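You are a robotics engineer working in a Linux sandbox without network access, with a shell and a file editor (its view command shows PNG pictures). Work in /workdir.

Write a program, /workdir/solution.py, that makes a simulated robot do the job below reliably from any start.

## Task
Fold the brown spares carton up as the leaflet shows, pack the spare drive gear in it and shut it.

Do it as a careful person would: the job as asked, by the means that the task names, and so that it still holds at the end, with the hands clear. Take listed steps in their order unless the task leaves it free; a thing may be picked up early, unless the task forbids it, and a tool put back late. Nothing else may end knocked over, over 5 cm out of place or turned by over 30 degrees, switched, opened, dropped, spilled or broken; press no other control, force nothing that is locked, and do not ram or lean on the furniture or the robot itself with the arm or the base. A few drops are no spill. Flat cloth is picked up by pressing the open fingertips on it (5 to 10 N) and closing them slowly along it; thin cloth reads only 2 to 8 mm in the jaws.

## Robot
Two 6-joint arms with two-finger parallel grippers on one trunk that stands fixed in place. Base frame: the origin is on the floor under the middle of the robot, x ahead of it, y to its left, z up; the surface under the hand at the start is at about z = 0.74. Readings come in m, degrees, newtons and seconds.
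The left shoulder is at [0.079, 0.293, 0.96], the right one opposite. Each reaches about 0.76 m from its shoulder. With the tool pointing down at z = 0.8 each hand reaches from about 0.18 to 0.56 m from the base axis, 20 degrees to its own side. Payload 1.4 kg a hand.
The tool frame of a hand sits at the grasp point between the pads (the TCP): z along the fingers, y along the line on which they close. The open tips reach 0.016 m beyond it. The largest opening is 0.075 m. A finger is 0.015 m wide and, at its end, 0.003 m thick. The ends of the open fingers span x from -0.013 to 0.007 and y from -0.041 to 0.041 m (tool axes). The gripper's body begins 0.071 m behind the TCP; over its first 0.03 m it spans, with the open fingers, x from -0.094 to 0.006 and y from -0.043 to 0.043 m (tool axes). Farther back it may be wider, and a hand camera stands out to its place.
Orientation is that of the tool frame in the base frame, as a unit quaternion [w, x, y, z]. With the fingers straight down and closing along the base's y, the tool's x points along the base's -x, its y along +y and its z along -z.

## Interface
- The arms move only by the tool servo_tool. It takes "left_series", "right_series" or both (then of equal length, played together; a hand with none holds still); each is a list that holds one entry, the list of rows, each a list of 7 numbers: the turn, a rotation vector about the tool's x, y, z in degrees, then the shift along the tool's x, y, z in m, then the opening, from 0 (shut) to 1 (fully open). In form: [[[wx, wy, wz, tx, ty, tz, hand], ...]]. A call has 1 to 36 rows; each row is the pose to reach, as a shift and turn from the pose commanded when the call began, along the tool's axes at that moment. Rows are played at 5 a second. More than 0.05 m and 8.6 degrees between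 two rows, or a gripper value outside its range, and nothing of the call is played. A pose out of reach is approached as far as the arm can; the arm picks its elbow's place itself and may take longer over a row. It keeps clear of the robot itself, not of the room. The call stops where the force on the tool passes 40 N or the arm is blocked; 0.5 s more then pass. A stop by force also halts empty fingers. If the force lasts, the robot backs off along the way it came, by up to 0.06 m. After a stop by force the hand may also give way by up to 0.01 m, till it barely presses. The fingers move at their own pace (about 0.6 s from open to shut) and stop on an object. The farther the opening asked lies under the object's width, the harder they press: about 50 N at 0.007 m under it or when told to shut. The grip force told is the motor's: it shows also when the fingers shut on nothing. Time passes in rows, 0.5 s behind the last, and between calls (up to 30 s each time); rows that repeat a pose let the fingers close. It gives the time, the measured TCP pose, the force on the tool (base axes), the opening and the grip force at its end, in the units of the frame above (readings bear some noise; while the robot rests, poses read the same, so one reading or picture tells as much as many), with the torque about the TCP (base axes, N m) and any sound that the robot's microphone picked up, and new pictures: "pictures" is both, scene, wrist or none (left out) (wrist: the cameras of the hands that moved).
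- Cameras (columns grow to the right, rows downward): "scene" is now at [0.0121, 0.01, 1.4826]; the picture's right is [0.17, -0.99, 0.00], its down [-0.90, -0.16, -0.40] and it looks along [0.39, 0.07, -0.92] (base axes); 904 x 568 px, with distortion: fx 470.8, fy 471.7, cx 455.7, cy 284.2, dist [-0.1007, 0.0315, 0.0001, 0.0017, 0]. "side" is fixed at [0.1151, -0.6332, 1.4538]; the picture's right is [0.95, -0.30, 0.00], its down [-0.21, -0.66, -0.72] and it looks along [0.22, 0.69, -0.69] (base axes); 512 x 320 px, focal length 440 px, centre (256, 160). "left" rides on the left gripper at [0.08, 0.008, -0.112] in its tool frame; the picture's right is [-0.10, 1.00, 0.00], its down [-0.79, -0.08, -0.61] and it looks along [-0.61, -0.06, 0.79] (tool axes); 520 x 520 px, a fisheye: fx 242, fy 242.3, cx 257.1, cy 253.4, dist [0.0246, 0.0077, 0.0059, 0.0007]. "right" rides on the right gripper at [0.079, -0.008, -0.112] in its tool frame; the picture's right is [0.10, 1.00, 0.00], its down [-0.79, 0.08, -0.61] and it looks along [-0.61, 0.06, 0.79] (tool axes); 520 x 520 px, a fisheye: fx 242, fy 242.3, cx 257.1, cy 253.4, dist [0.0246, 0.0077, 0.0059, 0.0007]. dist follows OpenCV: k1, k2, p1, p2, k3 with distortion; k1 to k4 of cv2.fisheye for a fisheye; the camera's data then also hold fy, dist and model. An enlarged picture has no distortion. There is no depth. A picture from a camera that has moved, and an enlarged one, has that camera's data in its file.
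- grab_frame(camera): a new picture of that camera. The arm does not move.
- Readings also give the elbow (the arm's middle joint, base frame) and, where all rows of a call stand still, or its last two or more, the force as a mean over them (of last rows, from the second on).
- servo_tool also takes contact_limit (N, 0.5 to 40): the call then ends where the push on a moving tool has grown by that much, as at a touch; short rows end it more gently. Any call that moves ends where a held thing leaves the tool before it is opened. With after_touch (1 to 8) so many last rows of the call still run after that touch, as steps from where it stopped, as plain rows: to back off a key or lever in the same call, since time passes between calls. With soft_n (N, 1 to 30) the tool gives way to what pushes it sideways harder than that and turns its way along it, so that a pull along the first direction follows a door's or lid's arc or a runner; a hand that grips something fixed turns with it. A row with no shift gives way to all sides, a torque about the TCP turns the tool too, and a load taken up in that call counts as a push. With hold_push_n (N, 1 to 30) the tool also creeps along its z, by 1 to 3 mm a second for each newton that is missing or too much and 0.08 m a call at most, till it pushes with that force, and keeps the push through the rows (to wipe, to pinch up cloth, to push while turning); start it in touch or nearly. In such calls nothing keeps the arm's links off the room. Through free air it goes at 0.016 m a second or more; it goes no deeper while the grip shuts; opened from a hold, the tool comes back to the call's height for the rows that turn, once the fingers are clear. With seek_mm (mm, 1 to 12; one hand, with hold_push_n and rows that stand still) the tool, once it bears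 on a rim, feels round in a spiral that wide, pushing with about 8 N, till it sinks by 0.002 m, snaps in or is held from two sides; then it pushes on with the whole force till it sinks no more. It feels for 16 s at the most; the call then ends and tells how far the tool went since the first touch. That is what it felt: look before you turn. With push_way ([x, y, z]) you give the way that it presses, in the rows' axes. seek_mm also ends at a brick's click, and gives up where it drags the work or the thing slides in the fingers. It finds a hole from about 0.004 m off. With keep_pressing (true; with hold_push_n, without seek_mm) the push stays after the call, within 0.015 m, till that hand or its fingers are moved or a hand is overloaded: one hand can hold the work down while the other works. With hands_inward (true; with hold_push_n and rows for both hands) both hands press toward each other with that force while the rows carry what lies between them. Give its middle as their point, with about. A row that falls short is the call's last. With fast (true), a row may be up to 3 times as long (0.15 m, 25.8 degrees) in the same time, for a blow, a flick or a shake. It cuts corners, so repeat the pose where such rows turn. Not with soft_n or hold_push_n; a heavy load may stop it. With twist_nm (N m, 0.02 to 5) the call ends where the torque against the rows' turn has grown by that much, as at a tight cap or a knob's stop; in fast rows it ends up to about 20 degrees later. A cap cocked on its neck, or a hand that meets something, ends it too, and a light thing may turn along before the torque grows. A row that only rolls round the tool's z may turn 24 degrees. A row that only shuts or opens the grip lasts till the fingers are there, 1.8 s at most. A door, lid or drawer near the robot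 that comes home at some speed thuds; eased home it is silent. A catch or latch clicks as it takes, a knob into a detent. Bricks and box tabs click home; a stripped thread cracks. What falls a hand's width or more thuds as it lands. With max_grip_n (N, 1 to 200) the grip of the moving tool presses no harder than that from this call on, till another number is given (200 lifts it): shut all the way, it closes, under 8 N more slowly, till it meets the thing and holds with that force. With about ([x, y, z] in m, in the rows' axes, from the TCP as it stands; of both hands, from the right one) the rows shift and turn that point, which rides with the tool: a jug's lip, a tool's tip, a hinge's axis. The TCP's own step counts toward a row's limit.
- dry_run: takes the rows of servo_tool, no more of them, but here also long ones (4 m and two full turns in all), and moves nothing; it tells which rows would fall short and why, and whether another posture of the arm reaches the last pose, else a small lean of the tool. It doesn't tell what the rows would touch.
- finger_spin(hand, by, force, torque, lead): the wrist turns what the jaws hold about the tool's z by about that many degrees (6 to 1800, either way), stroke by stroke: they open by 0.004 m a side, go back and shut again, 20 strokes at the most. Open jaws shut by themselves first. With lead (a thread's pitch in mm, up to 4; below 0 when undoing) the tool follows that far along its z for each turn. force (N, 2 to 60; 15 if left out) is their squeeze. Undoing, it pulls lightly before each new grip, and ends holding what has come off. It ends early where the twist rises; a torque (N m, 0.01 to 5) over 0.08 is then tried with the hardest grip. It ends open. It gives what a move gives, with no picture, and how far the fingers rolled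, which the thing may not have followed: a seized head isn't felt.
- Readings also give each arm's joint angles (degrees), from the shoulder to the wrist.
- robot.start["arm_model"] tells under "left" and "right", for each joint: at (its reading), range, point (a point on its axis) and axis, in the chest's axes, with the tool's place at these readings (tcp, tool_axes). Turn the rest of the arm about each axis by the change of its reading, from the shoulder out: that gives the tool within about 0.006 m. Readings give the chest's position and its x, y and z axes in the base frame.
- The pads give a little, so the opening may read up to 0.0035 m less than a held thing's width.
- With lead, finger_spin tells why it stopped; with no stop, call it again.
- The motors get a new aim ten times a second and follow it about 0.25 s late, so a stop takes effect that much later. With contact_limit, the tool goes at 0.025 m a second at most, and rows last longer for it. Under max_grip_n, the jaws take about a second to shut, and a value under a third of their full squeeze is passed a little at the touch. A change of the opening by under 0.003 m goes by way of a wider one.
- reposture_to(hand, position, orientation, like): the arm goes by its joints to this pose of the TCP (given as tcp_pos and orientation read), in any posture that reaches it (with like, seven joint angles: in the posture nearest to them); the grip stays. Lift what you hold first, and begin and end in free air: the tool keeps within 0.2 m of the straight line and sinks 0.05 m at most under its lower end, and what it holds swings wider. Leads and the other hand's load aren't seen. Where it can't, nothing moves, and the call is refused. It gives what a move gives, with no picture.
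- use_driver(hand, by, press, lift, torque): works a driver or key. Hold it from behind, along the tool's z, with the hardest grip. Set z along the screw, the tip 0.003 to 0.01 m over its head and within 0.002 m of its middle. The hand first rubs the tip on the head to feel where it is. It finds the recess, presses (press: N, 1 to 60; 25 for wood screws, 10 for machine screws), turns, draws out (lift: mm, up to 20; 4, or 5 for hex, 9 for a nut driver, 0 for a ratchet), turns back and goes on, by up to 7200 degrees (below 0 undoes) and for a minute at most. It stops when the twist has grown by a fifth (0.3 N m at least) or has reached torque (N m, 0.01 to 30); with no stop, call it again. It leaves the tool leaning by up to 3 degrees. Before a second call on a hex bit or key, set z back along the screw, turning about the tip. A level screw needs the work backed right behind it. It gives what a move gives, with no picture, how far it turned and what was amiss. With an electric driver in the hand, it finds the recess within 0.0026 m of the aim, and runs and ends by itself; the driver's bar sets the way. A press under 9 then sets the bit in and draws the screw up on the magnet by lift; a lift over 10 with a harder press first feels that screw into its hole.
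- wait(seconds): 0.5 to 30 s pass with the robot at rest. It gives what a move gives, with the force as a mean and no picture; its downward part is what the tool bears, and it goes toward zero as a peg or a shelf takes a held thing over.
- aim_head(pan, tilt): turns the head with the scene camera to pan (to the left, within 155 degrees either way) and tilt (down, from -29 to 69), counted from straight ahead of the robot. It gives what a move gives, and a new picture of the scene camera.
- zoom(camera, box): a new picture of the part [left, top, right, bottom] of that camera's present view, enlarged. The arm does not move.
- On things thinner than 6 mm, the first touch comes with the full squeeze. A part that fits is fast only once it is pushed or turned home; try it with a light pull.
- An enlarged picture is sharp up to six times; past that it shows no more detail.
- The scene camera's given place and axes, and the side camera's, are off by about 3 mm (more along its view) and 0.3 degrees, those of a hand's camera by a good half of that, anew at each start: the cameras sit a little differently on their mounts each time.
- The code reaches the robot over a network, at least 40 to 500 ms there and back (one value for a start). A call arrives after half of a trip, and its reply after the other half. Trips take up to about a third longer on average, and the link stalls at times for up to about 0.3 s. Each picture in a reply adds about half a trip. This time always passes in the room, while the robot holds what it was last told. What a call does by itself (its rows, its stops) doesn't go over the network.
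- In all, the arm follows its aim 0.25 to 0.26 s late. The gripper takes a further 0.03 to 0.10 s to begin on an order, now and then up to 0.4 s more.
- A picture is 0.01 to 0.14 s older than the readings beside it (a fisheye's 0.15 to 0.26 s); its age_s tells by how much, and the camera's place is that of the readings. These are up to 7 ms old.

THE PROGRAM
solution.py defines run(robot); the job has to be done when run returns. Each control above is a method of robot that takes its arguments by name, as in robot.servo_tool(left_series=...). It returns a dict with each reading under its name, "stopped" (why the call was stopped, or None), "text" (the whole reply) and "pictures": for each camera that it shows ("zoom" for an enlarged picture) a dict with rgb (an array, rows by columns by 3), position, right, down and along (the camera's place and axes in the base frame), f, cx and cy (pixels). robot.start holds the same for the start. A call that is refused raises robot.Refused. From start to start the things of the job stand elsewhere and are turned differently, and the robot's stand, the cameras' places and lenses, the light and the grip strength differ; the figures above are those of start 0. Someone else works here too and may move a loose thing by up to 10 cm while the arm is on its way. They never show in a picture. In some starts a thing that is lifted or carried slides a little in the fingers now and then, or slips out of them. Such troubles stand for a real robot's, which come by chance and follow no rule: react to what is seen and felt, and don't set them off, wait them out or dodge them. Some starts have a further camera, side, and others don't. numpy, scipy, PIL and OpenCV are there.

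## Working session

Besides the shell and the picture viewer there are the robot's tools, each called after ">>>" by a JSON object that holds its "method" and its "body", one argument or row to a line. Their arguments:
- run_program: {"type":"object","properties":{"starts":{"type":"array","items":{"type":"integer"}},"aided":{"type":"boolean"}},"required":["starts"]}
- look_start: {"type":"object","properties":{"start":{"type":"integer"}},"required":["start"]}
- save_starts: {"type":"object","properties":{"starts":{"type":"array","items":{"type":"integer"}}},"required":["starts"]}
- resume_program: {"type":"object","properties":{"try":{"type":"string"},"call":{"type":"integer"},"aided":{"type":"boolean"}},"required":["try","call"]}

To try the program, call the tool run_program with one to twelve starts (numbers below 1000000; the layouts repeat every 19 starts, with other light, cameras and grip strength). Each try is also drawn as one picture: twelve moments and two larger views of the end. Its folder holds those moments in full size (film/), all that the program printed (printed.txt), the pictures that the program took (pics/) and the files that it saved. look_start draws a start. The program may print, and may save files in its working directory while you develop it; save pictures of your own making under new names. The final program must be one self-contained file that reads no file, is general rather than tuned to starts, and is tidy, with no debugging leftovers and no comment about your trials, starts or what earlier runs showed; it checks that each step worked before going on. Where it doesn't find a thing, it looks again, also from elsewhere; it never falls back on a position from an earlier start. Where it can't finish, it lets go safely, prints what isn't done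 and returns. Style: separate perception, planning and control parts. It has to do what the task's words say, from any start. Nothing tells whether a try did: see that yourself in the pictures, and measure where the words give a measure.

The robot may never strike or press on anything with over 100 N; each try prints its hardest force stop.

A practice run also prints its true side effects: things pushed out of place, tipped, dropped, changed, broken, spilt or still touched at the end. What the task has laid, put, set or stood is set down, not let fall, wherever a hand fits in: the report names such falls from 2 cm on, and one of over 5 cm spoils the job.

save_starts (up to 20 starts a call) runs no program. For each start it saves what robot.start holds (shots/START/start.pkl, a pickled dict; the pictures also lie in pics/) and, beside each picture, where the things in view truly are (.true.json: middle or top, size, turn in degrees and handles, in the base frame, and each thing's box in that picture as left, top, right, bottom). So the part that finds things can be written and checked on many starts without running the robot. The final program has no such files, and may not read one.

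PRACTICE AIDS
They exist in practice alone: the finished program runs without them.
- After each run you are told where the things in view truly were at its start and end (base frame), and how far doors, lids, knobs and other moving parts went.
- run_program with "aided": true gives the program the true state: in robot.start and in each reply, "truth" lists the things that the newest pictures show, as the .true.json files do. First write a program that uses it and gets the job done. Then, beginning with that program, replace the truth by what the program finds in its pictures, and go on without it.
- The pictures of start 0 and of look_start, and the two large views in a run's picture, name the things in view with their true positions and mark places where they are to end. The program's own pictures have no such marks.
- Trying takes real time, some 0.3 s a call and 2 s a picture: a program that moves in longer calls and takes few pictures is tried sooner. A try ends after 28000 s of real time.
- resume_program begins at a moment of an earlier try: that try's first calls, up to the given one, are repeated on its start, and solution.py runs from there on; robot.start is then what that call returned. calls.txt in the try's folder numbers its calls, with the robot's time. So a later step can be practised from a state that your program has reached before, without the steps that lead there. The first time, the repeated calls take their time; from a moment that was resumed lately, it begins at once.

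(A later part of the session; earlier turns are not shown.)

```bash
cd /workdir && for s in 15 18; do echo "=== $s"; awk '/CHECKPOINT after raising the front wall/{f=1} f' runs/051_start$s/trace.txt | cut -c1-260; done
```

```text
=== 15
[212] CHECKPOINT after raising the front wall call 212 t 583.0 | LFE=86 RFE=86 LBE=86 RBE=85 LS=83 RS=85 FW=48 WT=1 IW=23 @=(343, -5, 742, 178, 0)
[217] stood tip [  5.4 -75.4  51.9] off [ 0.4 -2.8 -2.1] F [-0.6 -3.3  2.3] w 24.0 | LFE=90 RFE=90 RS=84 FW=90 WT=5 IW=26 @=(342, -3, 741, 178, 0)
[218] worked tip [ 15.1 -70.4  49.2] off [ 0.3 -1.1 -3.2] F [-0.6 -5.7  5.6] w 24.3 | LFE=106 RFE=111 LS=82 FW=92 WT=14 IW=39
[219] worked tip [ 15.2 -71.6  49.9] off [ 0.3 -2.7 -3.2] F [ 1.7 -5.6  8. ] w 24.3 | LFE=108 RFE=116 WT=26 IW=41
[220] worked tip [ 14.5 -72.2  50.7] off [-0.4 -3.2 -2.9] F [ 0.2 -2.   5.3] w 24.3 | LFE=106 RFE=110 WT=45
[221] worked tip [ 14.7 -73.8  54.8] off [-0.1 -4.5  0.8] F [ 1.  -4.3 14.1] w 24.3 | LFE=105 RFE=109 WT=48
[222] worked tip [  4.9 -73.7  57.6] off [-0.  -4.3  4.7] F [-3.1 -1.7 23.8] w 24.0 | WT=49
[223] worked tip [  8.7 -45.7  53. ] off [ 3.3 -8.3  8.4] F [-2.6 -7.6 31.1] w 23.7 | RFE=108 LS=83 WT=50
  NOTE 224 stopped in row 2 (left hand): the force on the tool passed its limit at 45 N (the readings are from after the stop); the commanded pose is now the measured one ['stopped in row 2 (left hand): the force on the tool passed its limit at 45 N (the readi
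[224] TROUBLE a move was cut short ['roll_over:1753', 'work:821', 'move:807', 'play:2022', 'play:791', 'cut_short:803'] | LFE=97 RFE=97 LS=84 FW=91 WT=54 @=(340, -2, 741, 178, 0)
[228] seen [342.7   4.  179.4] 0.72 FW~52 WT~1 IW~23 | LFE=86 RFE=86 LS=83 FW=52 WT=28 IW=23 @=(341, -3, 742, 178, 0)
[233] stood tip [  7.6 -72.7  45.7] off [ 2.4 -0.2 -8.1] F [-2.7 -2.6  0.4] w 24.3 | LFE=94 RFE=94 FW=91 WT=36 IW=24 @=(340, 2, 741, 178, 0)
[234] worked tip [  7.6 -69.9  41.8] off [  2.5  -0.5 -10.5] F [ 0.6 -4.2  4.9] w 24.6 | LFE=105 RFE=107 RS=83 FW=92 WT=53 IW=30
[235] worked tip [  8.  -72.2  44. ] off [ 2.7 -3.1 -9. ] F [ 1.8 -8.5 12.4] w 24.6 | RFE=108 WT=54 IW=32
[236] worked tip [  8.5 -74.3  47.9] off [ 3.2 -5.3 -5.7] F [ -1.7 -11.9  20.5] w 24.3 | LFE=106 WT=55 IW=34
[237] worked tip [  8.6 -76.6  52.2] off [ 3.2 -7.2 -1.8] F [-3.2 -8.  27.3] w 24.3 | RS=84
[238] worked tip [  9.9 -78.5  54.1] off [ 4.6 -8.5  0.9] F [-2.5 -5.  29.4] w 24.3 | LS=84 WT=56 IW=35
  NOTE 239 stopped in row 2 (left hand): the force on the tool passed its limit at 43 N (the readings are from after the stop); the commanded pose is now the measured one ['stopped in row 2 (left hand): the force on the tool passed its limit at 43 N (the readi
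[239] TROUBLE a move was cut short ['roll_over:1753', 'work:821', 'move:807', 'play:2022', 'play:791', 'cut_short:803'] | LFE=100 RFE=100 FW=91 IW=37 @=(338, 3, 741, 179, 0)
[243] seen [339.8   7.9 179.7] 0.88 FW~52 WT~23 IW~37 | LFE=86 RFE=86 LS=83 FW=52 WT=31 IW=24 @=(338, 0, 742, 179, 0)
  NOTE 246 stopped in row 5 (right hand): the force on the tool passed its limit at 40 N (the readings are from after the stop); the commanded pose is now the measured one ['stopped in row 5 (right hand): the force on the tool passed its limit at 40 N (the rea
[246] TROUBLE a move was cut short ['roll_over:1749', 'hold_floor:1722', 'hold:1516', 'move:807', 'play:2022', 'play:791', 'cut_short:803'] | @=(337, 2, 741, 179, 0)
[250] seen [340.1   9.4 179.7] 0.86 FW~51 WT~23 IW~37 | @=(338, 2, 742, 179, 0)
[255] stood tip [ 14.7 -64.9  47.6] off [-0.2 -0.7 -0.7] F [-0.2 -2.   2.5] w 24.0 | LFE=93 RFE=93 FW=91 WT=35 IW=25 @=(338, 3, 741, 179, 0)
[256] worked tip [ 14.  -70.9  45.1] off [-0.8 -2.8 -5.3] F [0.3 0.  4.1] w 24.3 | RFE=92 FW=88 WT=54 IW=36
[257] worked tip [ 14.1 -70.8  48.4] off [-0.7 -2.1 -2.3] F [ 1.7 -1.   9.1] w 24.3 | LFE=97 RFE=96 LS=84 FW=90 WT=56 IW=38
[258] worked tip [ 14.2 -72.   51.8] off [-0.7 -2.4  0.8] F [ 1.  -3.5 15.4] w 24.3 | RFE=97 FW=91 WT=55 IW=45
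[259] worked tip [ 14.1 -77.1  49.7] off [-0.7 -5.9 -0.8] F [-1.4  1.2  7.4] w 24.3 | LFE=89 RFE=89 LS=88 RS=88 FW=88 WT=82 IW=50
[260] worked tip [ 14.1 -36.4  41.8] off [-0.8  0.3 -3.1] F [-0.9 -0.3  4.7] w 24.6 | LFE=90 RFE=90 LS=89 RS=89 FW=90 WT=90 IW=45
[261] worked tip [  6.  -36.4  29.7] off [ 1.   0.6 -0.2] F [-0.4 -2.7  7.5] w 24.0 | LS=90 RS=90 WT=97 IW=54
[262] worked tip [  6.5 -64.8  28.4] off [1.3 1.  6.5] F [-1.6 -3.1 17.3] w 19.5 | WT=96 IW=62
[263] worked tip [  6.2 -65.2  28.2] off [1.  3.2 7.4] F [ 0.4 -3.7 17.8] w 17.1 | LS=89 RS=89 WT=86 IW=77
[264] worked tip [  6.2 -65.8  28.5] off [0.9 2.  6.7] F [ 0.5 -3.6 14.6] w 15.9 | WT=82 IW=83
[264] pinched tip [  6.2 -65.8  28.5] off [0.9 2.  6.7] F [ 0.5 -3.6 14.6] w 15.9 0 |
[264] TROUBLE the inner wall has not come down ['roll_over:1756', 'require:35'] |
[268] seen [339.4   9.  179.8] 0.94 FW~54 WT~50 IW~47 | LFE=86 RFE=86 LS=83 RS=86 FW=53 WT=53 IW=43 @=(338, 2, 741, 179, 0)
[273] stood tip [  6.5 -65.   47.9] off [ 1.4 -0.3  0. ] F [-5.3 -3.8 -0.8] w 27.9 | LFE=97 RFE=100 RS=85 FW=91 WT=50 @=(337, 4, 741, 179, 0)
[274] worked tip [  6.6 -65.3  49.3] off [ 1.6 -0.1 -0.3] F [ 1.6 -7.7 11.5] w 24.3 | LFE=95 RFE=97 WT=43 IW=69
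[275] worked tip [  6.6 -38.5  47.5] off [ 1.4 -1.6  2.6] F [ 0.  -3.1 17.8] w 24.3 | LFE=93 RFE=94 LS=84 IW=83
[276] worked tip [  6.9 -71.3  31.7] off [1.9 0.8 1.8] F [ 1.  -0.4  3.9] w 38.4 | LFE=89 RFE=89 LS=86 RS=86 FW=88 WT=57 IW=81
[277] worked tip [  7.3 -48.   23.2] off [ 2.1 -2.4  1.4] F [-5.8 -2.8  4.7] w 13.2 | LFE=91 RFE=91 LS=89 RS=89 FW=90 WT=70 IW=102
  NOTE 278 stopped in row 2 (left hand): the held thing left the tool; the commanded pose is now the measured one ['stopped in row 2 (left hand): the held thing left the tool; the commanded pose is now the measured one']
[279] worked tip [  7.2 -52.5  21.9] off [ 2.1 -1.4  1. ] F [ 0.7 -3.3  3. ] w 10.2 | LFE=90 RFE=90 LS=88 RS=88 WT=72 IW=107 @=(337, 5, 741, 179, 0)
[280] worked tip [  7.2 -54.2  22.2] off [ 2.  -2.3  0.3] F [-4.2  1.4  3. ] w 8.7 | WT=74
[280] pinched tip [  7.2 -54.2  22.2] off [ 2.  -2.3  0.3] F [-4.2  1.4  3. ] w 8.7 0 |
[284] TROUBLE the right hand cannot reach where it is needed ['roll_over:1760', 'press_tabs:1772', 'hold:1515', 'swing:812', 'swing_to:669'] | LBE=85 LS=89 RS=89 WT=75 IW=105 RW=1 @=(335, 0, 743, 179, 1)
[287] seen [338.2   7.  179.7] 0.76 FW~90 WT~70 IW~38 | IW=104 @=(335, 0, 742, 179, 0)
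[287] FAILED Trouble('the tabs do not click home') ['run:2038', 'lock_front_wall:1793', 'require:35'] | LFE=90 RFE=90 LBE=85 RBE=85 LS=89 RS=89 FW=90 WT=75 IW=104 RW=1 @=(335, 0, 742, 179, 0)
=== 18
[283] CHECKPOINT after raising the front wall call 283 t 700.8 | LFE=86 RFE=86 LBE=85 RBE=86 LS=83 RS=79 FW=50 WT=1 IW=25 RW=1 @=(346, 11, 742, 179, 0)
[288] stood tip [  7.8 -75.5  48.3] off [ 2.4 -2.8 -5.8] F [-1.6 -5.8  0.3] w 23.8 | LFE=106 RFE=100 FW=92 WT=6 IW=29 @=(344, 14, 741, 179, 0)
[289] worked tip [  7.9 -70.4  46.1] off [ 2.7 -1.8 -6.1] F [ 2.3 -6.2  6.5] w 24.1 | LFE=124 RFE=132 LS=76 RS=78 FW=96 WT=11 IW=36
[290] worked tip [  7.2 -67.8  47.4] off [ 2.   0.4 -5.4] F [ 0.  -1.7  8. ] w 24.1 | LFE=137 RFE=147 LS=69 RS=73 FW=102 WT=13 IW=39
[291] worked tip [  6.7 -67.   49.4] off [ 1.4  1.2 -3.7] F [ 0.6 -2.1 12.2] w 24.1 | LFE=144 RFE=149 LS=68 RS=69 FW=105 WT=20 IW=42
[292] worked tip [  6.4 -65.5  51.5] off [ 1.1  2.9 -1.7] F [ 0.7 -0.1 13.5] w 24.1 | LFE=149 LS=66 RS=66 FW=107 WT=32
[293] worked tip [  6.8 -63.9  52.4] off [1.5 4.9 0.5] F [-0.   0.5 20.3] w 24.1 | LFE=155 RFE=155 LS=64 RS=64 FW=109 WT=42 IW=34
[294] worked tip [  5.6 -56.3  40.8] off [ 0.2  8.3 -3.6] F [ 1.7 -0.6 11.7] w 24.5 | LFE=170 RFE=170 LS=61 RS=61 FW=110 WT=78 IW=36
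[295] worked tip [  8.7 -57.4  34.7] off [3.1 7.6 5.4] F [-2.5 -1.4 27.4] w 25.2 | LFE=172 RFE=172 LS=59 RS=59 FW=111 WT=82 IW=37
[296] worked tip [ 10.8 -58.7  30.4] off [5.1 8.5 9.3] F [-4.5 -1.1 32.9] w 24.1 | FW=110 WT=86 IW=34
[297] worked tip [ 10.4 -59.6  30.5] off [ 4.7 11.3 10.5] F [-3.6  0.8 33.3] w 23.8 | WT=87 IW=32
[298] worked tip [ 10.8 -62.9  31.7] off [ 5.2  4.6 10.3] F [-1.3 -2.1 31.1] w 16.1 | LFE=171 RFE=171 LS=60 FW=104 WT=134 IW=-5
[298] pinched tip [ 10.8 -62.9  31.7] off [ 5.2  4.6 10.3] F [-1.3 -2.1 31.1] w 16.1 0 |
[298] TROUBLE the inner wall has not come down ['roll_over:1756', 'require:35'] |
[302] seen [338.3  11.2 179.8] 0.73 FW~65 WT~55 IW~25 | LFE=102 RFE=102 LS=67 RS=64 FW=64 WT=76 IW=3 @=(345, 13, 742, 179, 0)
[307] stood tip [  8.4 -62.   46.9] off [ 3.   2.7 -0.2] F [ 3.3 -3.   1.1] w 29.7 | LFE=126 RFE=127 LS=73 RS=73 FW=98 WT=61 IW=0 @=(344, 15, 741, 179, 0)
[308] worked tip [  8.8 -62.5  53.9] off [3.2 1.7 4.6] F [ -2.3 -10.5  24.9] w 23.4 | LFE=136 RFE=137 LS=74 FW=100 WT=62 IW=4
  NOTE 309 stopped in row 2 (left hand): the force on the tool passed its limit at 41 N (the readings are from after the stop); the commanded pose is now the measured one ['stopped in row 2 (left hand): the force on the tool passed its limit at 41 N (the readi
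[309] TROUBLE a move was cut short ['roll_over:1753', 'work:821', 'move:807', 'play:2022', 'play:791', 'cut_short:803'] | RS=74 FW=99 WT=64 IW=2 @=(342, 15, 741, 180, 0)
[313] seen [338.7  11.  180. ] 0.73 FW~68 WT~37 IW~27 | LFE=102 RFE=102 FW=64 WT=68 @=(343, 14, 741, 180, 0)
[318] stood tip [  7.5 -66.6  39.7] off [ 2.2 -4.1 -7.1] F [-0.9 -7.8  6.2] w 23.4 | LFE=133 RFE=140 LS=76 RS=78 FW=97 IW=0 @=(342, 20, 741, 180, 0)
[319] worked tip [  6.5 -74.   47.2] off [ 1.4 -5.4 -5.8] F [-2.  -7.3 16.2] w 23.4 | LFE=137 RFE=139 LS=77 RS=76 FW=98 WT=69
[320] worked tip [  7.6 -76.2  51.2] off [ 2.5 -7.1 -2.1] F [-3.8 -6.6 25.9] w 23.4 | LFE=139 RFE=140 FW=99 WT=70
[321] worked tip [  8.5 -78.3  52.4] off [ 3.4 -8.5 -0.1] F [-3.3 -2.5 29.2] w 23.4 | LFE=140
  NOTE 322 stopped in row 2 (left hand): the force on the tool passed its limit at 44 N (the readings are from after the stop); the commanded pose is now the measured one ['stopped in row 2 (left hand): the force on the tool passed its limit at 44 N (the readi
[322] TROUBLE a move was cut short ['roll_over:1753', 'work:821', 'move:807', 'play:2022', 'play:791', 'cut_short:803'] | RS=77 FW=98 WT=72 IW=-1 @=(340, 22, 741, 180, 0)
[326] seen [335.   17.  180.6] 0.8 FW~70 WT~29 IW~36 | LFE=102 RFE=102 RS=76 FW=64 IW=0 @=(340, 19, 741, 180, 0)
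[331] stood tip [  6.4 -63.4  44.3] off [ 1.2  1.3 -3.1] F [ 0.4 -7.7  4.7] w 29.0 | LFE=132 RFE=136 RBE=84 LS=76 FW=98 WT=66 IW=2 @=(341, 23, 741, 180, 0)
[332] worked tip [  8.3 -65.3  49.9] off [ 3.  -0.9  0.5] F [ -3.7 -12.1  28.5] w 23.4 | LFE=138 RFE=139 FW=99 WT=68
  NOTE 333 stopped in row 2 (left hand): the force on the tool passed its limit at 47 N (the readings are from after the stop); the commanded pose is now the measured one ['stopped in row 2 (left hand): the force on the tool passed its limit at 47 N (the readi
[333] TROUBLE a move was cut short ['roll_over:1753', 'work:821', 'move:807', 'play:2022', 'play:791', 'cut_short:803'] | RFE=138 FW=98 WT=69 IW=1 @=(339, 24, 741, 180, 0)
[337] seen [333.3  19.3 180.9] 0.81 FW~71 WT~23 IW~41 | LFE=102 RFE=102 FW=64 WT=71 IW=2 @=(339, 22, 742, 180, 0)
  NOTE 340 stopped in row 9 (right hand): the force on the tool passed its limit at 42 N (the readings are from after the stop); the commanded pose is now the measured one ['stopped in row 9 (right hand): the force on the tool passed its limit at 42 N (the rea
[340] TROUBLE a move was cut short ['roll_over:1749', 'hold_floor:1722', 'hold:1516', 'move:807', 'play:2022', 'play:791', 'cut_short:803'] | RFE=101 RBE=83 FW=62 @=(339, 34, 741, 180, 0)
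[344] seen [333.9  28.  180.7] 0.74 FW~69 WT~21 IW~43 | RBE=82 @=(339, 31, 742, 180, 0)
[344] FAILED Trouble('the tabs do not click home') ['run:2038', 'lock_front_wall:1793', 'require:35'] | LFE=102 RFE=101 LBE=85 RBE=82 LS=76 RS=76 FW=62 WT=71 IW=2 RW=1 @=(339, 31, 742, 180, 0)
```

View /workdir/pics/leaf.png

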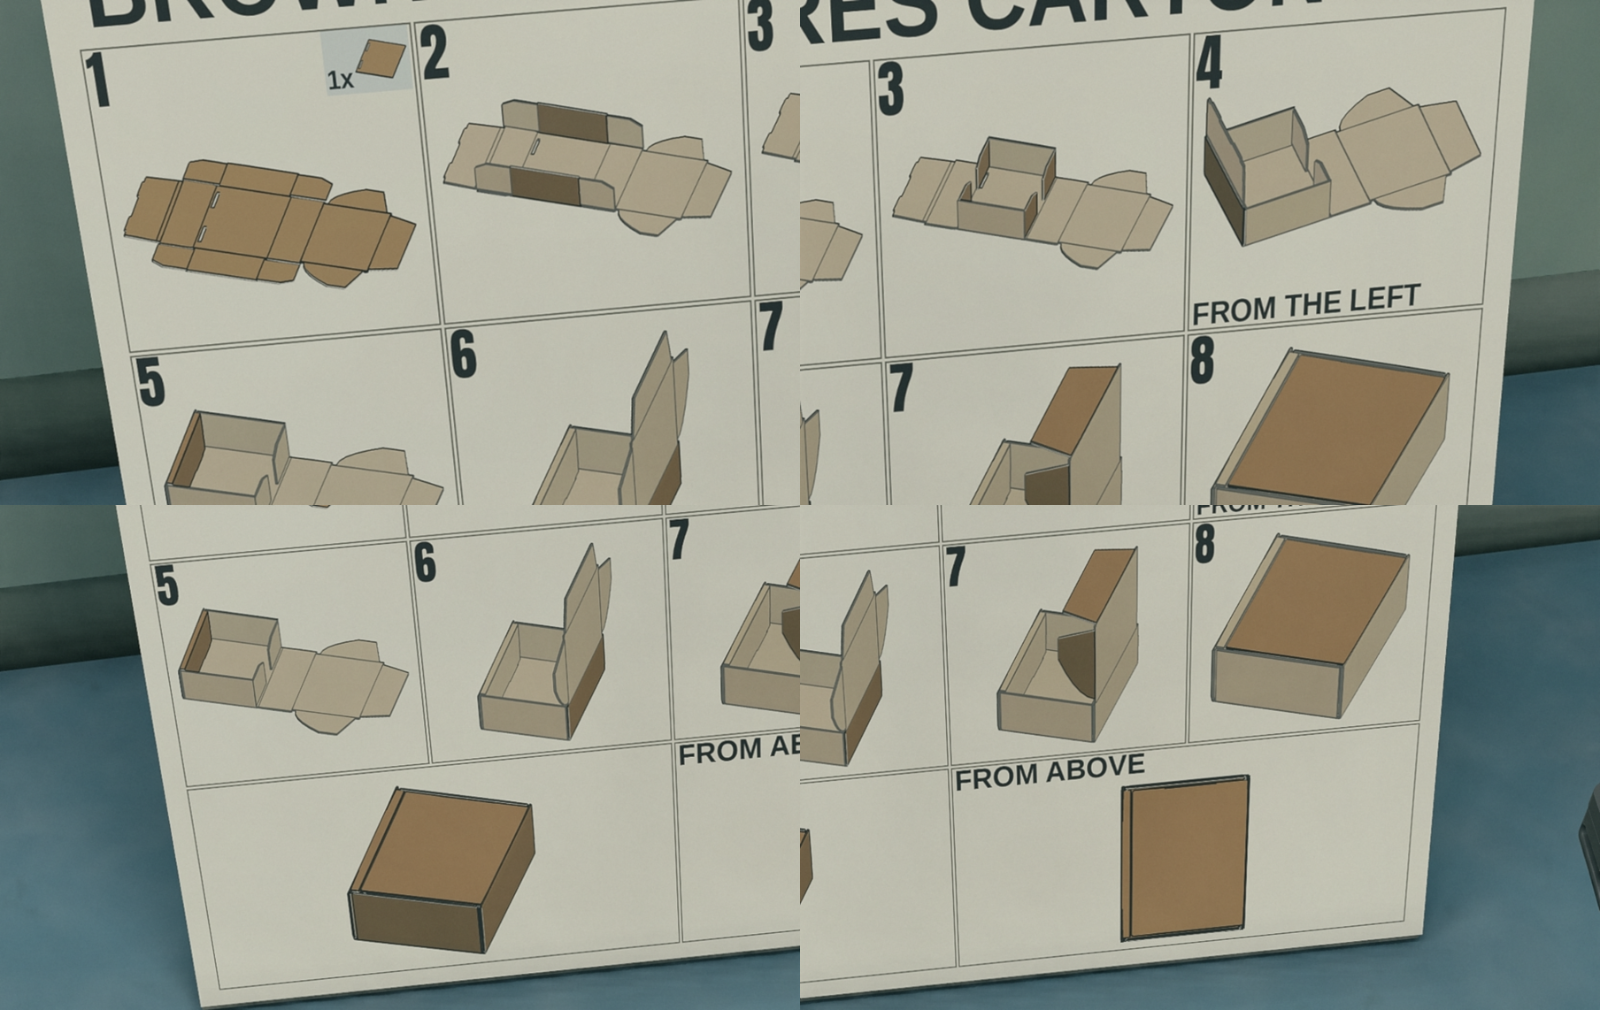

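```bash
cd /workdir && ls runs | tail -30 | tr '\n' ' '; for d in runs/049_start*; do echo "=== $d"; awk '/CHECKPOINT after folding the back ears/{f=1} /CHECKPOINT after raising the front|CHECKPOINT after.*front wall/{if(f){print; exit}} f' $d/trace.txt | cut -c1-200 | grep -v NOTE | head -34; done
```

```text
035_start13 036_start13 037_start13 038_start13 039_start13 039_start8 040_start13 040_start8 041_start8 042_start8 043_start8 044_start8 045_start8 046_start8 048_start1 049_start0 049_start11 049_start13 049_start15 049_start16 049_start18 049_start3 049_start4 050_start4 051_start0 051_start15 051_start16 051_start18 051_start3 051_start4 === runs/049_start0
[202] CHECKPOINT after folding the back ears in call 202 t 490.2 | LFE=86 RFE=86 LBE=85 RBE=86 LS=82 RS=86 @=(337, 5, 742, 181, 0)
[206] touch left -0.5 8.2 |
[208] shut 52.8 53.0 [ 1.8 -0.7 25. ] | IW=1 @=(337, 9, 742, 181, 0)
[209] tilted 49.0 [ 0.6  1.5 20.2] | LFE=88 WT=2 IW=34
[212] seen [336.4  -3.  180.3] 0.95 IW~12 | LFE=86 WT=-1 IW=12 @=(336, 2, 742, 181, 0)
[215] touch left 0.3 3.8 | WT=0
[217] shut 51.8 51.9 [ 0.9  1.1 25.9] | RFE=85 WT=-1 @=(336, 6, 742, 181, 0)
[218] tilted 49.3 [ 1.7  0.8 20.3] | LFE=89 WT=2 IW=45
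[221] seen [334.9  -1.2 180. ] 0.96 IW~21 | LFE=86 WT=0 IW=22 @=(334, 4, 742, 181, 0)
[227] tipped tip [  4.2 -84.8  66.9] off [-1.2  5.  -2.5] F [-1.8  3.3  0.9] w 64.2 | LFE=89 RFE=89 RS=85 FW=87 WT=11 IW=78 @=(333, 9, 741, 181, 0)
[235] pinched tip [  6.7 -56.6  25.9] off [ 1.5 -4.4  4. ] F [-2.3  0.2  9.1] w 8.2 | LFE=90 RFE=90 LS=88 RS=88 FW=90 WT=58 IW=121
[241] pressed tip [-52.4 -49.9  53.1] off [ 0.7  4.2 -2.3] F [ 2.5  2.  28.8] w 0.0 2 | LS=89 RS=89 WT=82 IW=98 @=(333, 4, 742, 181, 0)
[246] seen [335.4  -2.  179.9] 0.74 FW~86 WT~79 IW~100 | WT=81 @=(333, 3, 742, 181, 0)
[248] seating tip [ -0.6 -50.   55.7] off [ 1.3 -0.5 -1.1] F [-0.1  0.4 24.6] w 0.0 | WT=88 IW=93
[249] seating tip [  2.2 -51.   52.1] off [ 3.9 -1.4 -4.7] F [-0.6  0.4 28.3] w 0.0 | WT=90 IW=90
[250] seating tip [  2.2 -51.1  52.1] off [ 3.9 -1.5 -4.7] F [ 0.6 -0.2 28.6] w 0.0 | WT=91 IW=89
[251] seated | WT=90 IW=90
[253] seen [335.2  -1.9 180. ] 0.98  |
[254] CHECKPOINT after raising and locking the front wall call 254 t 605.9 | LFE=90 RFE=90 LBE=85 RBE=86 LS=89 RS=89 FW=90 WT=90 IW=90 @=(333, 3, 742, 181, 0)
=== runs/049_start11
[183] CHECKPOINT after folding the back ears in call 183 t 444.7 | LFE=86 RFE=86 LBE=85 RBE=86 LS=82 RS=83 FW=-1 @=(336, 2, 742, 181, 0)
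[186] touch left 0.3 8.2 | RFE=85 @=(336, 1, 742, 181, 0)
[188] shut 51.2 53.0 [ 0.9 -1.7 23.8] | LS=81 FW=0 WT=-1 IW=1 @=(336, 5, 742, 181, 0)
[189] tilted 49.8 [ 0.   2.4 19. ] | LFE=88 WT=2 IW=33
[192] seen [336.8   0.2 180.4] 0.96 IW~14 | LFE=86 LS=82 WT=0 IW=14 @=(335, 2, 742, 181, 0)
[196] touch left -0.4 8.6 |
[198] shut 51.0 51.4 [ 2.9  0.  26.4] | WT=-2 @=(334, 5, 742, 181, 0)
[199] tilted 49.0 [ 0.7  1.  20.2] | LFE=88 WT=2 IW=45
[202] seen [334.1   1.1 180.5] 0.96 IW~21 | LFE=86 WT=0 IW=21 @=(332, 3, 742, 181, 0)
[208] tipped tip [ 14.  -85.8  67. ] off [-1.3  4.  -2.5] F [-1.7  1.8  2.4] w 64.3 | LFE=89 RFE=89 LS=81 FW=86 WT=11 IW=80 @=(332, 4, 741, 181, 0)
[216] pinched tip [  5.3 -53.2  28.5] off [ 0.2 -1.2  6.5] F [-0.4 -0.5 13.8] w 8.3 | LFE=90 RFE=90 LS=88 RS=88 FW=90 WT=57 IW=122
[222] pressed tip [-59.  -40.3  38.4] off [ -5.1  13.  -16.6] F [-1.1 -0.3 16.4] w 0.0 0 | WT=63 IW=116 @=(332, 5, 742, 181, 0)
[225] pressed tip [-60.1 -38.7  38. ] off [ -6.2  12.  -16.7] F [ 1.4  0.5 20.2] w 0.0 0 | RBE=85 WT=66 IW=114
[228] pressed tip [-51.9 -52.4  49.7] off [ 1.3  4.  -5.4] F [-0.2  1.9 27.9] w 0.0 2 | LS=89 RS=89 WT=81 IW=100
[233] seen [335.5   2.9 180.5] 0.72 FW~95 WT~81 IW~100 | WT=80 IW=99 @=(332, 5, 741, 181, 0)
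[235] seating tip [  1.5 -51.4  56.3] off [ 3.4 -1.9 -0.5] F [ 0.5  1.  25.4] w 0.1 | WT=87 IW=93 @=(332, 5, 742, 181, 0)
[236] seating tip [  3.8 -52.5  51.7] off [ 5.5 -2.8 -5.1] F [ 0.5  1.1 28.7] w 0.1 | WT=90 IW=91
[237] seating tip [  3.8 -52.6  51.8] off [ 5.5 -2.9 -5. ] F [-0.2 -0.2 29.9] w 0.1 | IW=90
[238] seated | WT=89
[240] seen [335.8   3.1 180.4] 0.98  |
[241] CHECKPOINT after raising and locking the front wall call 241 t 570.8 | LFE=90 RFE=90 LBE=85 RBE=85 LS=89 RS=89 FW=90 WT=89 IW=90 @=(332, 5, 742, 181, 0)
=== runs/049_start13
[170] CHECKPOINT after folding the back ears in call 170 t 484.8 | LFE=86 RFE=86 LBE=86 RBE=86 LS=83 RS=85 @=(352, 0, 742, 180, 0)
[174] touch left -0.2 8.7 |
[176] shut 52.1 53.0 [ 1.7 -1.4 21.9] | IW=1 @=(351, 3, 742, 180, 0)
[177] tilted 49.2 [ 2.1 -0.7 19.2] | LFE=88 WT=3 IW=32
[180] seen [337.9  -0.9 179.9] 0.98 IW~13 | LFE=86 RS=84 WT=0 IW=13 @=(351, -1, 742, 180, 0)
[184] touch left -0.5 9.1 | @=(351, -1, 741, 180, 0)
[186] shut 56.6 51.7 [ 0.6  0.2 26. ] | @=(351, 3, 742, 180, 0)
[187] tilted 49.0 [ 1.4  1.6 18.2] | LFE=87 WT=3 IW=43 @=(350, 2, 742, 180, 0)
[190] seen [336.2  -0.8 179.9] 0.97 IW~20 | LFE=86 WT=0 IW=20 @=(349, -1, 742, 180, 0)
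[196] tipped tip [ 13.3 -84.8  68.4] off [-1.9  5.1 -0.9] F [-2.6  2.1  1.7] w 64.4 | LFE=89 RFE=89 FW=87 WT=11 IW=77 @=(348, 0, 741, 180, 0)
[204] pinched tip [  5.6 -51.8  23.4] off [0.5 0.2 1.5] F [-1.5  1.1  2.3] w 8.4 | LFE=90 RFE=90 LS=88 RS=88 FW=90 WT=58 IW=121 @=(348, 1, 741, 180, 0)
[210] pressed tip [-53.4 -49.9  50.9] off [-0.2  4.1 -4.4] F [ 0.  -0.4 24. ] w 0.0 2 | LS=89 RS=89 WT=80 IW=101 @=(348, 0, 742, 179, 0)
[215] seen [336.4  -1.3 179.4] 0.68 FW~88 WT~28 IW~-12 | WT=78 @=(348, -1, 741, 179, 0)
[221] tipped tip [ 14.1 -88.6  67.6] off [-1.   1.3 -2.2] F [-2.3  2.1 -0.7] w 64.0 | LBE=85 @=(347, 2, 741, 179, 0)
[229] pinched tip [ 15.2 -54.6  20.5] off [ 0.2 -2.7 -1.4] F [-2.5  2.1 -4.1] w 8.6 | WT=77 IW=104
[235] pressed tip [-53.2 -50.8  51.7] off [ 0.1  3.3 -3.6] F [ 2.3  1.2 25.5] w 0.0 2 | WT=78 IW=103 BW=1 RW=1 @=(339, 1, 745, 179, 2)
[238] pressed tip [-58.4 -40.7  42. ] off [ -4.5  10.3 -12.7] F [ 2.5  1.8 23.5] w 0.0 2 | WT=79 IW=102 BW=0 LW=1 @=(339, 1, 745, 179, 3)
[241] pressed tip [-53.4 -52.4  49.5] off [-0.1  4.2 -5.5] F [-1.7 -1.4 29.8] w 0.0 2 | WT=82 IW=99 @=(340, 1, 744, 179, 2)
[244] pressed tip [-53.5 -49.5  47.6] off [-0.2  4.4 -7.2] F [ 2.5  0.4 27.8] w 0.0 2 | WT=87 IW=94
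[249] seen [329.1   0.2 178.9] 0.68 FW~87 WT~36 IW~74 | WT=88 IW=92 @=(341, 1, 741, 179, 0)
[254] tipped tip [ 15.9 -27.9  47. ] off [ 0.8 -2.7 -1.7] F [ 0.4 -0.2  1.1] w 64.0 | @=(340, 2, 741, 179, 0)
[261] pinched tip [ 15.1 -53.1  20.1] off [ 0.2 -1.3 -1.8] F [-3.4  2.  -4.5] w 8.6 | WT=87 IW=94
[267] pressed tip [-54.  -51.5  51.4] off [-0.6  2.5 -3.8] F [ 1.3  0.9 25.4] w 0.0 2 | RBE=85 WT=88 IW=92 BW=1 @=(330, 2, 746, 178, 3)
[270] pressed tip [-51.9 -46.3  49. ] off [ 1.3  5.1 -6.1] F [ 2.9  0.9 27.2] w 0.0 2 | WT=90 IW=91 @=(331, 1, 746, 178, 3)
[273] pressed tip [-53.  -50.4  49.5] off [ 0.3  5.8 -5.5] F [ 1.8  1.3 27.4] w 0.0 2 | WT=91 IW=90
[276] pressed tip [-53.3 -49.3  46.4] off [-0.1  4.4 -8.4] F [ 2.9  1.3 29. ] w 0.0 2 | IW=89 @=(330, 1, 745, 178, 3)
[281] seen [319.8   1.1 178.2] 0.71 FW~87 WT~49 IW~86 | WT=90 BW=0 @=(331, 2, 742, 178, 0)
[286] tipped tip [ 16.1 -37.7  35.5] off [ 0.9 -6.2 -0.2] F [-0.6 -0.   1.2] w 63.8 | @=(330, 4, 741, 178, 0)
[292] pinched tip [ 16.1 -54.8  19.4] off [ 1.2 -2.9 -2.6] F [ 2.8 -1.4 -6.3] w 8.6 | WT=89 IW=92 @=(330, 5, 741, 178, 0)
[296] TROUBLE a move was cut short ['roll_front_wall:1694', 'move:806', 'play:1954', 'play:790', 'cut_short:802'] | WT=88 IW=93 BW=1 @=(329, 2, 746, 178, 4)
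[304] seen [354.5 130.3 178.5] 0.72 FW~88 WT~55 IW~93 | WT=86 BW=0 @=(367, 131, 742, 178, 0)
[304] FAILED Trouble('the tabs do not click home') ['run:1968', 'front_wall:1722', 'require:34'] | LFE=90 RFE=90 LBE=85 RBE=85 LS=89 RS=89 FW=90 WT=86 IW=93 LW=1 RW=1 @=(367, 131, 742, 178, 0)
=== runs/049_start15
[182] CHECKPOINT after folding the back ears in call 182 t 502.7 | LFE=86 RFE=86 LBE=86 RBE=86 LS=83 RS=86 @=(338, -8, 742, 179, 0)
[185] touch left -0.4 4.5 |
[187] shut 52.8 53.0 [ 0.8 -0.5 25.8] | IW=1 @=(338, -4, 742, 179, 0)
[188] tilted 49.8 [ 1.2  1.1 20.6] | LFE=90 WT=3 IW=32
[191] seen [336.9  -0.6 179.7] 0.97 IW~13 | LFE=86 WT=0 IW=13 @=(336, -7, 742, 179, 0)
[194] touch left 0.3 5.6 | @=(336, -9, 742, 179, 0)
[196] shut 53.7 51.6 [ 0.3 -0.6 26.1] | WT=-1 @=(336, -5, 742, 179, 0)
[197] tilted 50.4 [ 0.3  0.  20. ] | LFE=90 WT=3 IW=43
[200] seen [336.   -0.2 179.7] 0.96 IW~19 | LFE=86 WT=0 IW=20 @=(335, -7, 742, 179, 0)
[206] tipped tip [ 14.9 -85.   67.8] off [-0.3  4.8 -1.6] F [ 5.1 -3.7  2. ] w 64.2 | LFE=89 RFE=89 LS=82 RS=85 FW=87 WT=11 IW=77 @=(334, -4, 741, 179, 0)
[211] TROUBLE a thing slipped out of the fingers ['roll_front_wall:1687', 'work:821', 'move:806', 'play:1954', 'play:790', 'cut_short:801'] | LFE=90 RFE=90 LS=86 RS=86 FW=90 WT=14 IW=126 @=(333, -1, 7
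[215] seen [335.8   5.6 179.7] 0.88 FW~52 WT~24 IW~49 | LFE=86 RFE=86 LS=83 FW=50 WT=5 IW=70 @=(334, 0, 741, 179, 0)
[220] tipped tip [ 14.6 -25.5  55.8] off [-0.4 -1.2 -0.9] F [ 2.7 -3.5  1.4] w 64.2 | LFE=88 RFE=89 LS=82 RS=85 FW=83 WT=9 IW=99 @=(333, 1, 741, 179, 0)
[229] pinched tip [ 15.  -55.4  20.6] off [ 0.1 -3.4 -1.3] F [-0.4 -0.3  0.1] w 8.4 | LFE=90 RFE=90 LS=88 RS=88 FW=90 WT=58 IW=121 BW=1 @=(333, 3, 741, 179, 0)
[235] pressed tip [-51.6 -28.2  25.7] off [  2.1  23.9 -29.4] F [11.9  6.4  6.1] w 0.0 0 | RBE=85 WT=60 IW=119 BW=0 RW=1 @=(337, -1, 743, 179, 1)
[238] pressed tip [-55.9 -27.3  27. ] off [ -2.   22.5 -27.6] F [-0.9 -2.2 16.5] w 0.0 0 | @=(338, -1, 743, 179, 1)
[241] pressed tip [-51.8 -31.   26.6] off [  1.9  23.6 -28.2] F [-0.8 -3.5 14.2] w 0.0 0 | @=(335, 1, 742, 179, 1)
[244] pressed tip [-54.  -28.7  25.7] off [ -0.1  23.4 -28.8] F [ 4.9  1.5 17.1] w 0.0 0 | @=(337, 0, 743, 179, 1)
[249] seen [337.   17.9 179.3] 0.93 FW~52 WT~38 IW~69 | LFE=86 RFE=86 LBE=85 FW=52 WT=33 IW=73 @=(336, 12, 741, 178, 0)
[254] tipped tip [ 14.2 -29.9  51.9] off [-1.  -4.7  4.3] F [ 0.7 -5.6 17.6] w 64.2 | LFE=120 RFE=88 LS=92 RS=86 FW=79 WT=35 IW=78 @=(336, 14, 741, 178, 0)
[257] TROUBLE a move was cut short ['roll_front_wall:1687', 'work:819', 'move:806', 'play:1954', 'play:790', 'cut_short:802'] | LFE=116 FW=81 WT=18 IW=96 @=(336, 15, 741, 178, 0)
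[261] seen [336.9  18.5 179.6] 0.9 FW~51 WT~37 IW~63 | LFE=86 RFE=86 LS=83 FW=52 WT=26 IW=73 @=(336, 12, 742, 178, 0)
[266] tipped tip [  7.3 -32.4  51. ] off [ 2.  -6.8  3.3] F [-3.9 -6.3 23.2] w 63.6 | LFE=123 RFE=89 LS=92 RS=85 FW=83 WT=29 IW=82 @=(335, 19, 741, 179, 0)
[269] TROUBLE a move was cut short ['roll_front_wall:1687', 'work:819', 'move:806', 'play:1954', 'play:790', 'cut_short:802'] | LFE=124 FW=87 WT=21 IW=89
[273] seen [335.3  23.  179.9] 0.95 FW~51 WT~34 IW~60 | LFE=86 RFE=86 LS=83 FW=52 IW=73 @=(335, 17, 742, 179, 0)
[273] FAILED Trouble('the tabs do not click home') ['run:1968', 'front_wall:1722', 'require:34'] | LFE=86 RFE=86 LBE=85 RBE=85 LS=83 RS=85 FW=52 WT=21 IW=73 RW=1 @=(335, 17, 742, 179, 0)
=== runs/049_start16
[232] CHECKPOINT after folding the back ears in call 232 t 533.8 | LFE=86 RFE=86 LBE=86 RBE=86 LS=86 RS=83 @=(328, 4, 742, 1, 0)
[235] touch right -0.3 7.4 |
[237] shut 53.7 53.0 [ 2.7 -0.4 26.2] | @=(327, 0, 742, 1, 0)
[238] tilted 49.5 [ 1.3  0.1 20.1] | RFE=89 WT=3 IW=33
[241] seen [336.4  -0.8   0.4] 0.97 IW~13 | RFE=86 WT=0 IW=13 @=(326, 3, 742, 2, 0)
[244] touch right -0.1 7.9 |
[246] shut 53.7 51.6 [ 1.3 -0.8 26.7] | LFE=85 WT=-1 @=(326, -1, 742, 1, 0)
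[247] tilted 50.7 [ 1.1  0.1 21.7] | RFE=91 WT=3 IW=43
[250] seen [335.1  -2.4   0.9] 0.96 IW~19 | RFE=86 LBE=85 RBE=85 WT=0 IW=20 @=(324, 1, 742, 2, 0)
[256] tipped tip [ 13.3 -84.7  67.1] off [-1.9  5.1 -2.4] F [-2.5  3.3  1.1] w 64.2 | LFE=89 RFE=89 LS=85 RS=82 FW=87 WT=11 IW=80 @=(323, -2, 741, 2, 0)
[266] pinched tip [  4.6 -54.5  22.2] off [-0.4 -2.3  0.3] F [-1.   1.1  3.4] w 8.4 | LFE=90 RFE=90 LS=88 RS=88 FW=90 WT=58 IW=121 @=(323, -3, 741, 2, 0)
[272] pressed tip [-56.9 -39.1  36. ] off [ -3.   13.9 -18.9] F [-0.2 -0.8 18.6] w 0.0 0 | WT=60 IW=119 @=(323, -1, 742, 2, 0)
[275] pressed tip [-59.2 -38.1  36. ] off [ -5.3  12.4 -18.6] F [ 0.5 -2.3 20.7] w 0.0 0 | @=(324, -1, 742, 2, 0)
[278] pressed tip [-55.9 -37.9  32.7] off [ -2.   17.2 -22. ] F [ 3.7  2.3 19.5] w 0.0 0 | @=(325, -1, 742, 2, 1)
[281] pressed tip [-56.6 -34.1  32.5] off [ -2.6  18.4 -22. ] F [ 1.5 -0.3 22.9] w 0.0 0 |
[284] TROUBLE a move was cut short ['roll_front_wall:1703', 'move:806', 'play:1954', 'play:790', 'cut_short:802'] | FW=89 WT=50 IW=112 BW=1 @=(324, -8, 747, 2, 2)
[292] seen [ 375.4 -200.3   -1.7] 0.89 FW~42 WT~29 IW~60 | LFE=86 RFE=85 LS=86 RS=83 FW=41 WT=28 IW=60 BW=0 @=(368, -197, 742, 359, 0)
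[297] tipped tip [ 13.2 -91.2  53.2] off [-1.8  0.5 -0.3] F [ 2.4 -0.7  3.8] w 63.0 | LFE=92 RFE=108 RS=88 FW=75 WT=35 IW=78 @=(369, -201, 741, 0, 0)
[306] pinched tip [  5.1 -56.5  20.4] off [ 0.1 -4.3 -1.5] F [ 1.3 -2.1  0.1] w 8.4 | LFE=90 RFE=90 LS=88 FW=90 WT=58 IW=122 @=(369, -203, 741, 0, 0)
[310] TROUBLE the left hand cannot reach where it is needed ['roll_front_wall:1696', 'hold:1471', 'swing:811', 'swing_to:668'] | LBE=82 WT=60 IW=120 @=(373, -197, 743, 359, 1)
[313] seen [ 357.8 -220.2   -3.9] 0.91 FW~51 WT~42 IW~65 | LFE=86 RFE=86 LS=86 RS=83 FW=52 WT=33 IW=73 @=(350, -217, 741, 357, 0)
[318] tipped tip [  5.7 -28.7  49.8] off [ 0.5 -2.6  4.6] F [-3.3 -4.2 20.3] w 63.6 | LFE=88 RFE=118 RS=92 FW=80 IW=81 @=(352, -223, 741, 357, 0)
[320] TROUBLE a move was cut short ['roll_front_wall:1687', 'work:819', 'move:806', 'play:1954', 'play:790', 'cut_short:802'] | RFE=112 FW=79 WT=25 IW=90 @=(351, -224, 741, 357, 0)
[324] seen [ 358.3 -215.1   -4.2] 0.9 FW~54 WT~40 IW~57 | LFE=86 RFE=86 LBE=80 RS=83 FW=52 WT=26 IW=73 @=(351, -212, 742, 357, 0)
[329] tipped tip [  7.6 -27.4  47.4] off [ 2.5 -1.5  1.5] F [-0.5 -4.9 20.1] w 63.6 | LFE=89 RFE=114 LS=85 RS=92 FW=84 WT=27 IW=87 @=(352, -219, 741, 357, 0)
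[332] TROUBLE a move was cut short ['roll_front_wall:1687', 'work:819', 'move:806', 'play:1954', 'play:790', 'cut_short:802'] | LFE=88 RFE=89 RS=86 FW=81 WT=7 IW=108 @=(351, -220, 741, 357, 0)
[336] seen [ 359.5 -202.9   -4.6] 0.8 FW~56 WT~24 IW~56 | LFE=86 RFE=86 LS=86 RS=83 FW=52 WT=11 IW=73 @=(352, -200, 742, 357, 0)
[336] FAILED Trouble('the tabs do not click home') ['run:1968', 'front_wall:1722', 'require:34'] | LFE=86 RFE=86 LBE=80 RBE=85 LS=86 RS=83 FW=52 WT=11 IW=73 @=(352, -200, 742, 357, 0)
=== runs/049_start18
[170] CHECKPOINT after folding the back ears in call 170 t 452.3 | LFE=86 RFE=86 LBE=85 RBE=86 LS=83 RS=84 FW=-1 IW=1 @=(343, 1, 742, 180, 0)
[173] touch left -0.3 4.4 |
[175] TROUBLE a move was cut short ['pinch:1601', 'pinch:1589', 'move:806', 'play:1954', 'play:790', 'cut_short:802'] | FW=0 @=(343, 3, 742, 180, 0)
[179] seen [337.5  -1.9 180.2] 0.86 IW~2 | @=(343, 1, 742, 180, 0)
[182] touch left 0.1 9.4 |
[184] shut 57.4 53.0 [ 0.8  0.6 28.4] | @=(343, 3, 742, 180, 0)
[185] tilted 54.2 [ 3.1 -1.3 25.4] | LFE=94 WT=6 IW=32
[188] seen [334.3  -0.2 179.7] 0.84 IW~15 | LFE=87 LS=82 WT=1 IW=12 @=(340, 2, 742, 179, 0)
[191] touch left -0.3 9.8 |
[193] shut 55.6 51.3 [ 0.9  1.2 29.1] | LFE=86 WT=0 @=(340, 5, 742, 179, 0)
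[194] tilted 52.8 [ 2.7 -0.9 26. ] | LFE=95 WT=8 IW=42 @=(340, 5, 741, 179, 0)
[197] seen [330.8   0.4 178.7] 0.75 IW~22 | LFE=87 LS=80 WT=1 IW=19 @=(336, 3, 742, 178, 0)
[203] tipped tip [ 12.9 -86.6  65.2] off [-2.2  3.3 -4.7] F [-1.6  2.6  1.4] w 64.0 | LFE=91 RFE=90 LS=79 RS=83 FW=90 WT=15 IW=76 @=(335, 7, 741, 178, 0)
[210] TROUBLE a move was cut short ['roll_front_wall:1687', 'work:819', 'move:806', 'play:1954', 'play:790', 'cut_short:802'] | LFE=90 RBE=85 LS=86 RS=86 WT=36 IW=123 @=(334, 7, 741, 178, 0)
[214] seen [329.4   4.6 178.9] 0.86 FW~82 WT~2 IW~22 | LFE=86 RFE=86 LS=83 RS=84 FW=51 WT=18 IW=69 @=(335, 6, 741, 178, 0)
[220] tipped tip [ 15.4 -23.5  60.4] off [ 0.8 -1.2 -8.7] F [-2.1  0.7  0. ] w 64.0 | FW=37 WT=13 IW=61 @=(334, 12, 741, 178, 0)
[228] pinched tip [  7.7 -56.7  17.5] off [ 2.5  3.3 -4.5] F [1.7 1.  5.8] w 0.0 | LFE=100 RFE=101 LS=85 RS=76 FW=40 IW=60 @=(334, 13, 741, 178, 0)
[228] TROUBLE the inner wall has not come down ['roll_front_wall:1690', 'require:34'] |
[232] seen [330.3   7.9 178.9] 0.78 FW~83 WT~1 IW~20 | LFE=86 RFE=86 LS=83 RS=69 @=(335, 11, 742, 179, 0)
[238] tipped tip [ 14.2 -21.5  60.6] off [-0.5  0.7 -9. ] F [-2.2  0.5  1.8] w 64.0 | @=(335, 19, 741, 179, 0)
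[246] pinched tip [ 11.7 -59.3  15.1] off [ 6.4 -3.  -6.8] F [-1.8  1.3  0. ] w 0.0 | LFE=91 LS=89 WT=15 IW=66 @=(335, 20, 741, 179, 0)
[246] TROUBLE the inner wall has not come down ['roll_front_wall:1690', 'require:34'] |
[250] seen [328.3  16.7 178.9] 0.62 FW~41 WT~5 IW~26 | LFE=84 RFE=83 LS=83 WT=14 IW=63 @=(334, 18, 742, 178, 0)
[253] TROUBLE a move was cut short ['roll_front_wall:1683', 'hold:1472', 'move:806', 'play:1954', 'play:790', 'cut_short:802'] | FW=41 @=(334, 27, 741, 178, 0)
[257] seen [328.8  22.8 178.8] 0.78 FW~40 WT~14 IW~67 | FW=42 @=(334, 25, 742, 178, 0)
[257] FAILED Trouble('the tabs do not click home') ['run:1968', 'front_wall:1722', 'require:34'] | LFE=84 RFE=83 LBE=85 RBE=85 LS=83 RS=69 FW=42 WT=14 IW=63 @=(334, 25, 742, 178, 0)
=== runs/049_start3
[191] CHECKPOINT after folding the back ears in call 191 t 467.4 | LFE=86 RFE=86 LBE=85 RBE=86 LS=84 RS=84 FW=-1 @=(338, 1, 742, 181, 0)
[195] touch left -0.2 10.3 |
[197] shut 55.8 53.0 [ 1.6 -0.2 25.9] | FW=0 @=(338, 4, 742, 180, 0)
[198] tilted 54.4 [ 0.4  0.7 19.1] | LFE=92 WT=7 IW=30
[201] seen [336.7  -0.9 180. ] 0.98 IW~12 | LFE=86 RBE=85 WT=1 IW=11 @=(338, 1, 742, 180, 0)
[204] touch left -0.1 4.6 |
[206] shut 55.1 51.8 [ 2.  -0.8 24.9] | RS=83 WT=0 @=(338, 5, 742, 180, 0)
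[207] tilted 52.7 [ 1.   0.2 21. ] | LFE=91 WT=7 IW=39
[210] seen [335.2  -0.7 179. ] 0.97 IW~17 | LFE=86 RFE=85 WT=1 IW=17 @=(336, 1, 742, 179, 0)
[216] tipped tip [ 14.9 -84.6  68. ] off [-0.2  5.2 -1.3] F [-4.1  4.1  0.2] w 64.3 | LFE=89 RFE=89 LS=83 FW=87 WT=14 IW=74 @=(335, 5, 741, 179, 0)
[224] pinched tip [  5.8 -56.3  22.9] off [ 0.7 -3.9  1. ] F [ 2.9 -3.1  1.9] w 8.2 | LFE=90 RFE=90 LS=88 RS=88 FW=90 WT=58 IW=121
[230] pressed tip [-52.2 -49.9  52.2] off [ 1.   4.1 -3.1] F [-0.7  0.2 26.4] w 0.0 2 | LS=89 RS=89 WT=82 IW=98 @=(335, 0, 742, 180, 0)
[235] seen [336.1  -2.2 179.2] 0.71 FW~90 WT~87 IW~106 | WT=81 @=(336, 0, 741, 179, 0)
[237] seating tip [ -1.  -49.4  55.5] off [ 0.9  0.1 -1.3] F [ 1.   0.8 24.3] w 0.0 | WT=86 IW=94 @=(336, 0, 742, 179, 0)
[238] seating tip [  1.6 -50.4  52. ] off [ 3.4 -0.8 -4.8] F [-1.5  1.1 28.7] w 0.0 | WT=90 IW=90 @=(336, 0, 741, 179, 0)
[239] seating tip [  1.4 -50.5  51.9] off [ 3.2 -1.  -4.9] F [-1.7  1.  29. ] w 0.0 | LS=90 RS=90 WT=94 IW=86 @=(335, 0, 741, 179, 0)
[240] seated | WT=93 @=(335, 1, 742, 179, 0)
[242] seen [337.1  -1.7 179.1] 0.98  |
[243] CHECKPOINT after raising and locking the front wall call 243 t 582.7 | LFE=90 RFE=90 LBE=85 RBE=85 LS=90 RS=90 FW=90 WT=93 IW=86 @=(335, 1, 742, 179, 0)
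=== runs/049_start4
```

```bash
cd /workdir && grep -n "def tip_over" -B3 -A40 src_049/d_planning.py; grep -n "def hold_floor" -A75 src_049/e_job.py
```

```text
344-                                   np.interp(angle, (8, 40), (first, 14)), np.interp(angle, (45, 90), (50, 38)), push))
345-        return path
346-
347:    def tip_over(self):
348-        """With the front wall standing, turn the inner wall in and reach one finger back over the wall."""
349-        path = [self.under('inner wall', {'front wall': 90, 'inner wall': angle}, 52, 14, lean, 4)
350-                for angle, lean in ((45, 30), (58, 20), (70, 10), (82, 0))]
351-        return path + [self.at(np.array([10, -21, 70]), 0, (1.5, -4), width) for width in (12, 24, 36, 48, 60, 64)]
352-
353-    def draw_in(self, folds):
354-        """Raise a front wall that has sprung back, by a fingertip on top of its half-turned inner wall."""
355-        names = FRONT_CREASES
356-        start = [folds[name] for name in names]
357-        steps = [dict(zip(names, step)) for step in np.linspace(start, np.maximum(start, (90, 11, 78)), 6)]
358-        return ([self.on_face('inner wall', steps[0], 36, 0, 0, clear=10, width=64)]
359-                + [self.on_face('inner wall', step, 36, 0, 4, (1.5, 0), width=64) for step in steps])
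360-
361-    def roll_down(self, below):
362-        """The inner finger takes the inner wall down while the outer one keeps the front wall upright."""
363-        return [self.at(np.array([10, y, z]), 0, force, width) for y, z, width, force in (
364-            (-20, 58, 60, (1.5, -4)), (-22, 46, 48, (0, -4)), (-27, 36, 36, (0, -4)), (-33, 28, 28, (0, -6)),
365-            (-40, 22, 20, (0, -4)), (-46, 19, 13, (0, 0)), (-50.2, 18, 8, (0, 0))) if z < below]
366-
367-
368-class Closing:
369-    """The lid's way down: the back hand pushes the lid, the front hand steers its flap in."""
370-
371-    def __init__(self, site, folds):
372-        self.behind, self.before, self.folds = Push(site, 1), Push(site, -1), folds
373-
374-    def lid(self, angle, push=0.0, extra=(0, 0), radius=50, lean=40, wall=90, clear=0.0):
375-        return self.behind.on_face('lid', {'back wall': wall, 'lid': angle}, radius, lean, push, extra, clear)
376-
377-    def flap(self, lid, angle, push, radius=33, clear=0.0):
378-        return self.before.on_face('flap', {'back wall': 90, 'lid': lid, 'flap': angle}, radius, 45, push, clear=clear)
379-
380-    def wings_in(self):
381-        """Raise the back wall by the lid, and tip the lid until its wings are between the sides."""
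382-        wall, slack = self.folds['back wall'], self.folds['lid']
383-        radius = np.interp(slack, (10, 30), (97, 50))
384-        path = [self.lid(slack, push, (0, 0), radius, 55, wall, clear) for push, clear in ((0, 16), (1.5, 0))]
385-        path += [self.lid(angle, 175 / radius, (0, 0), radius, lean, rise)
386-                 for angle, lean, rise in np.linspace((slack + 5, 55, wall), (slack + 6, 45, 90), 7)[1:]]
387-        path += [self.lid(angle, push, extra, min(reach, radius), lean) for angle, push, extra, reach, lean in (
```

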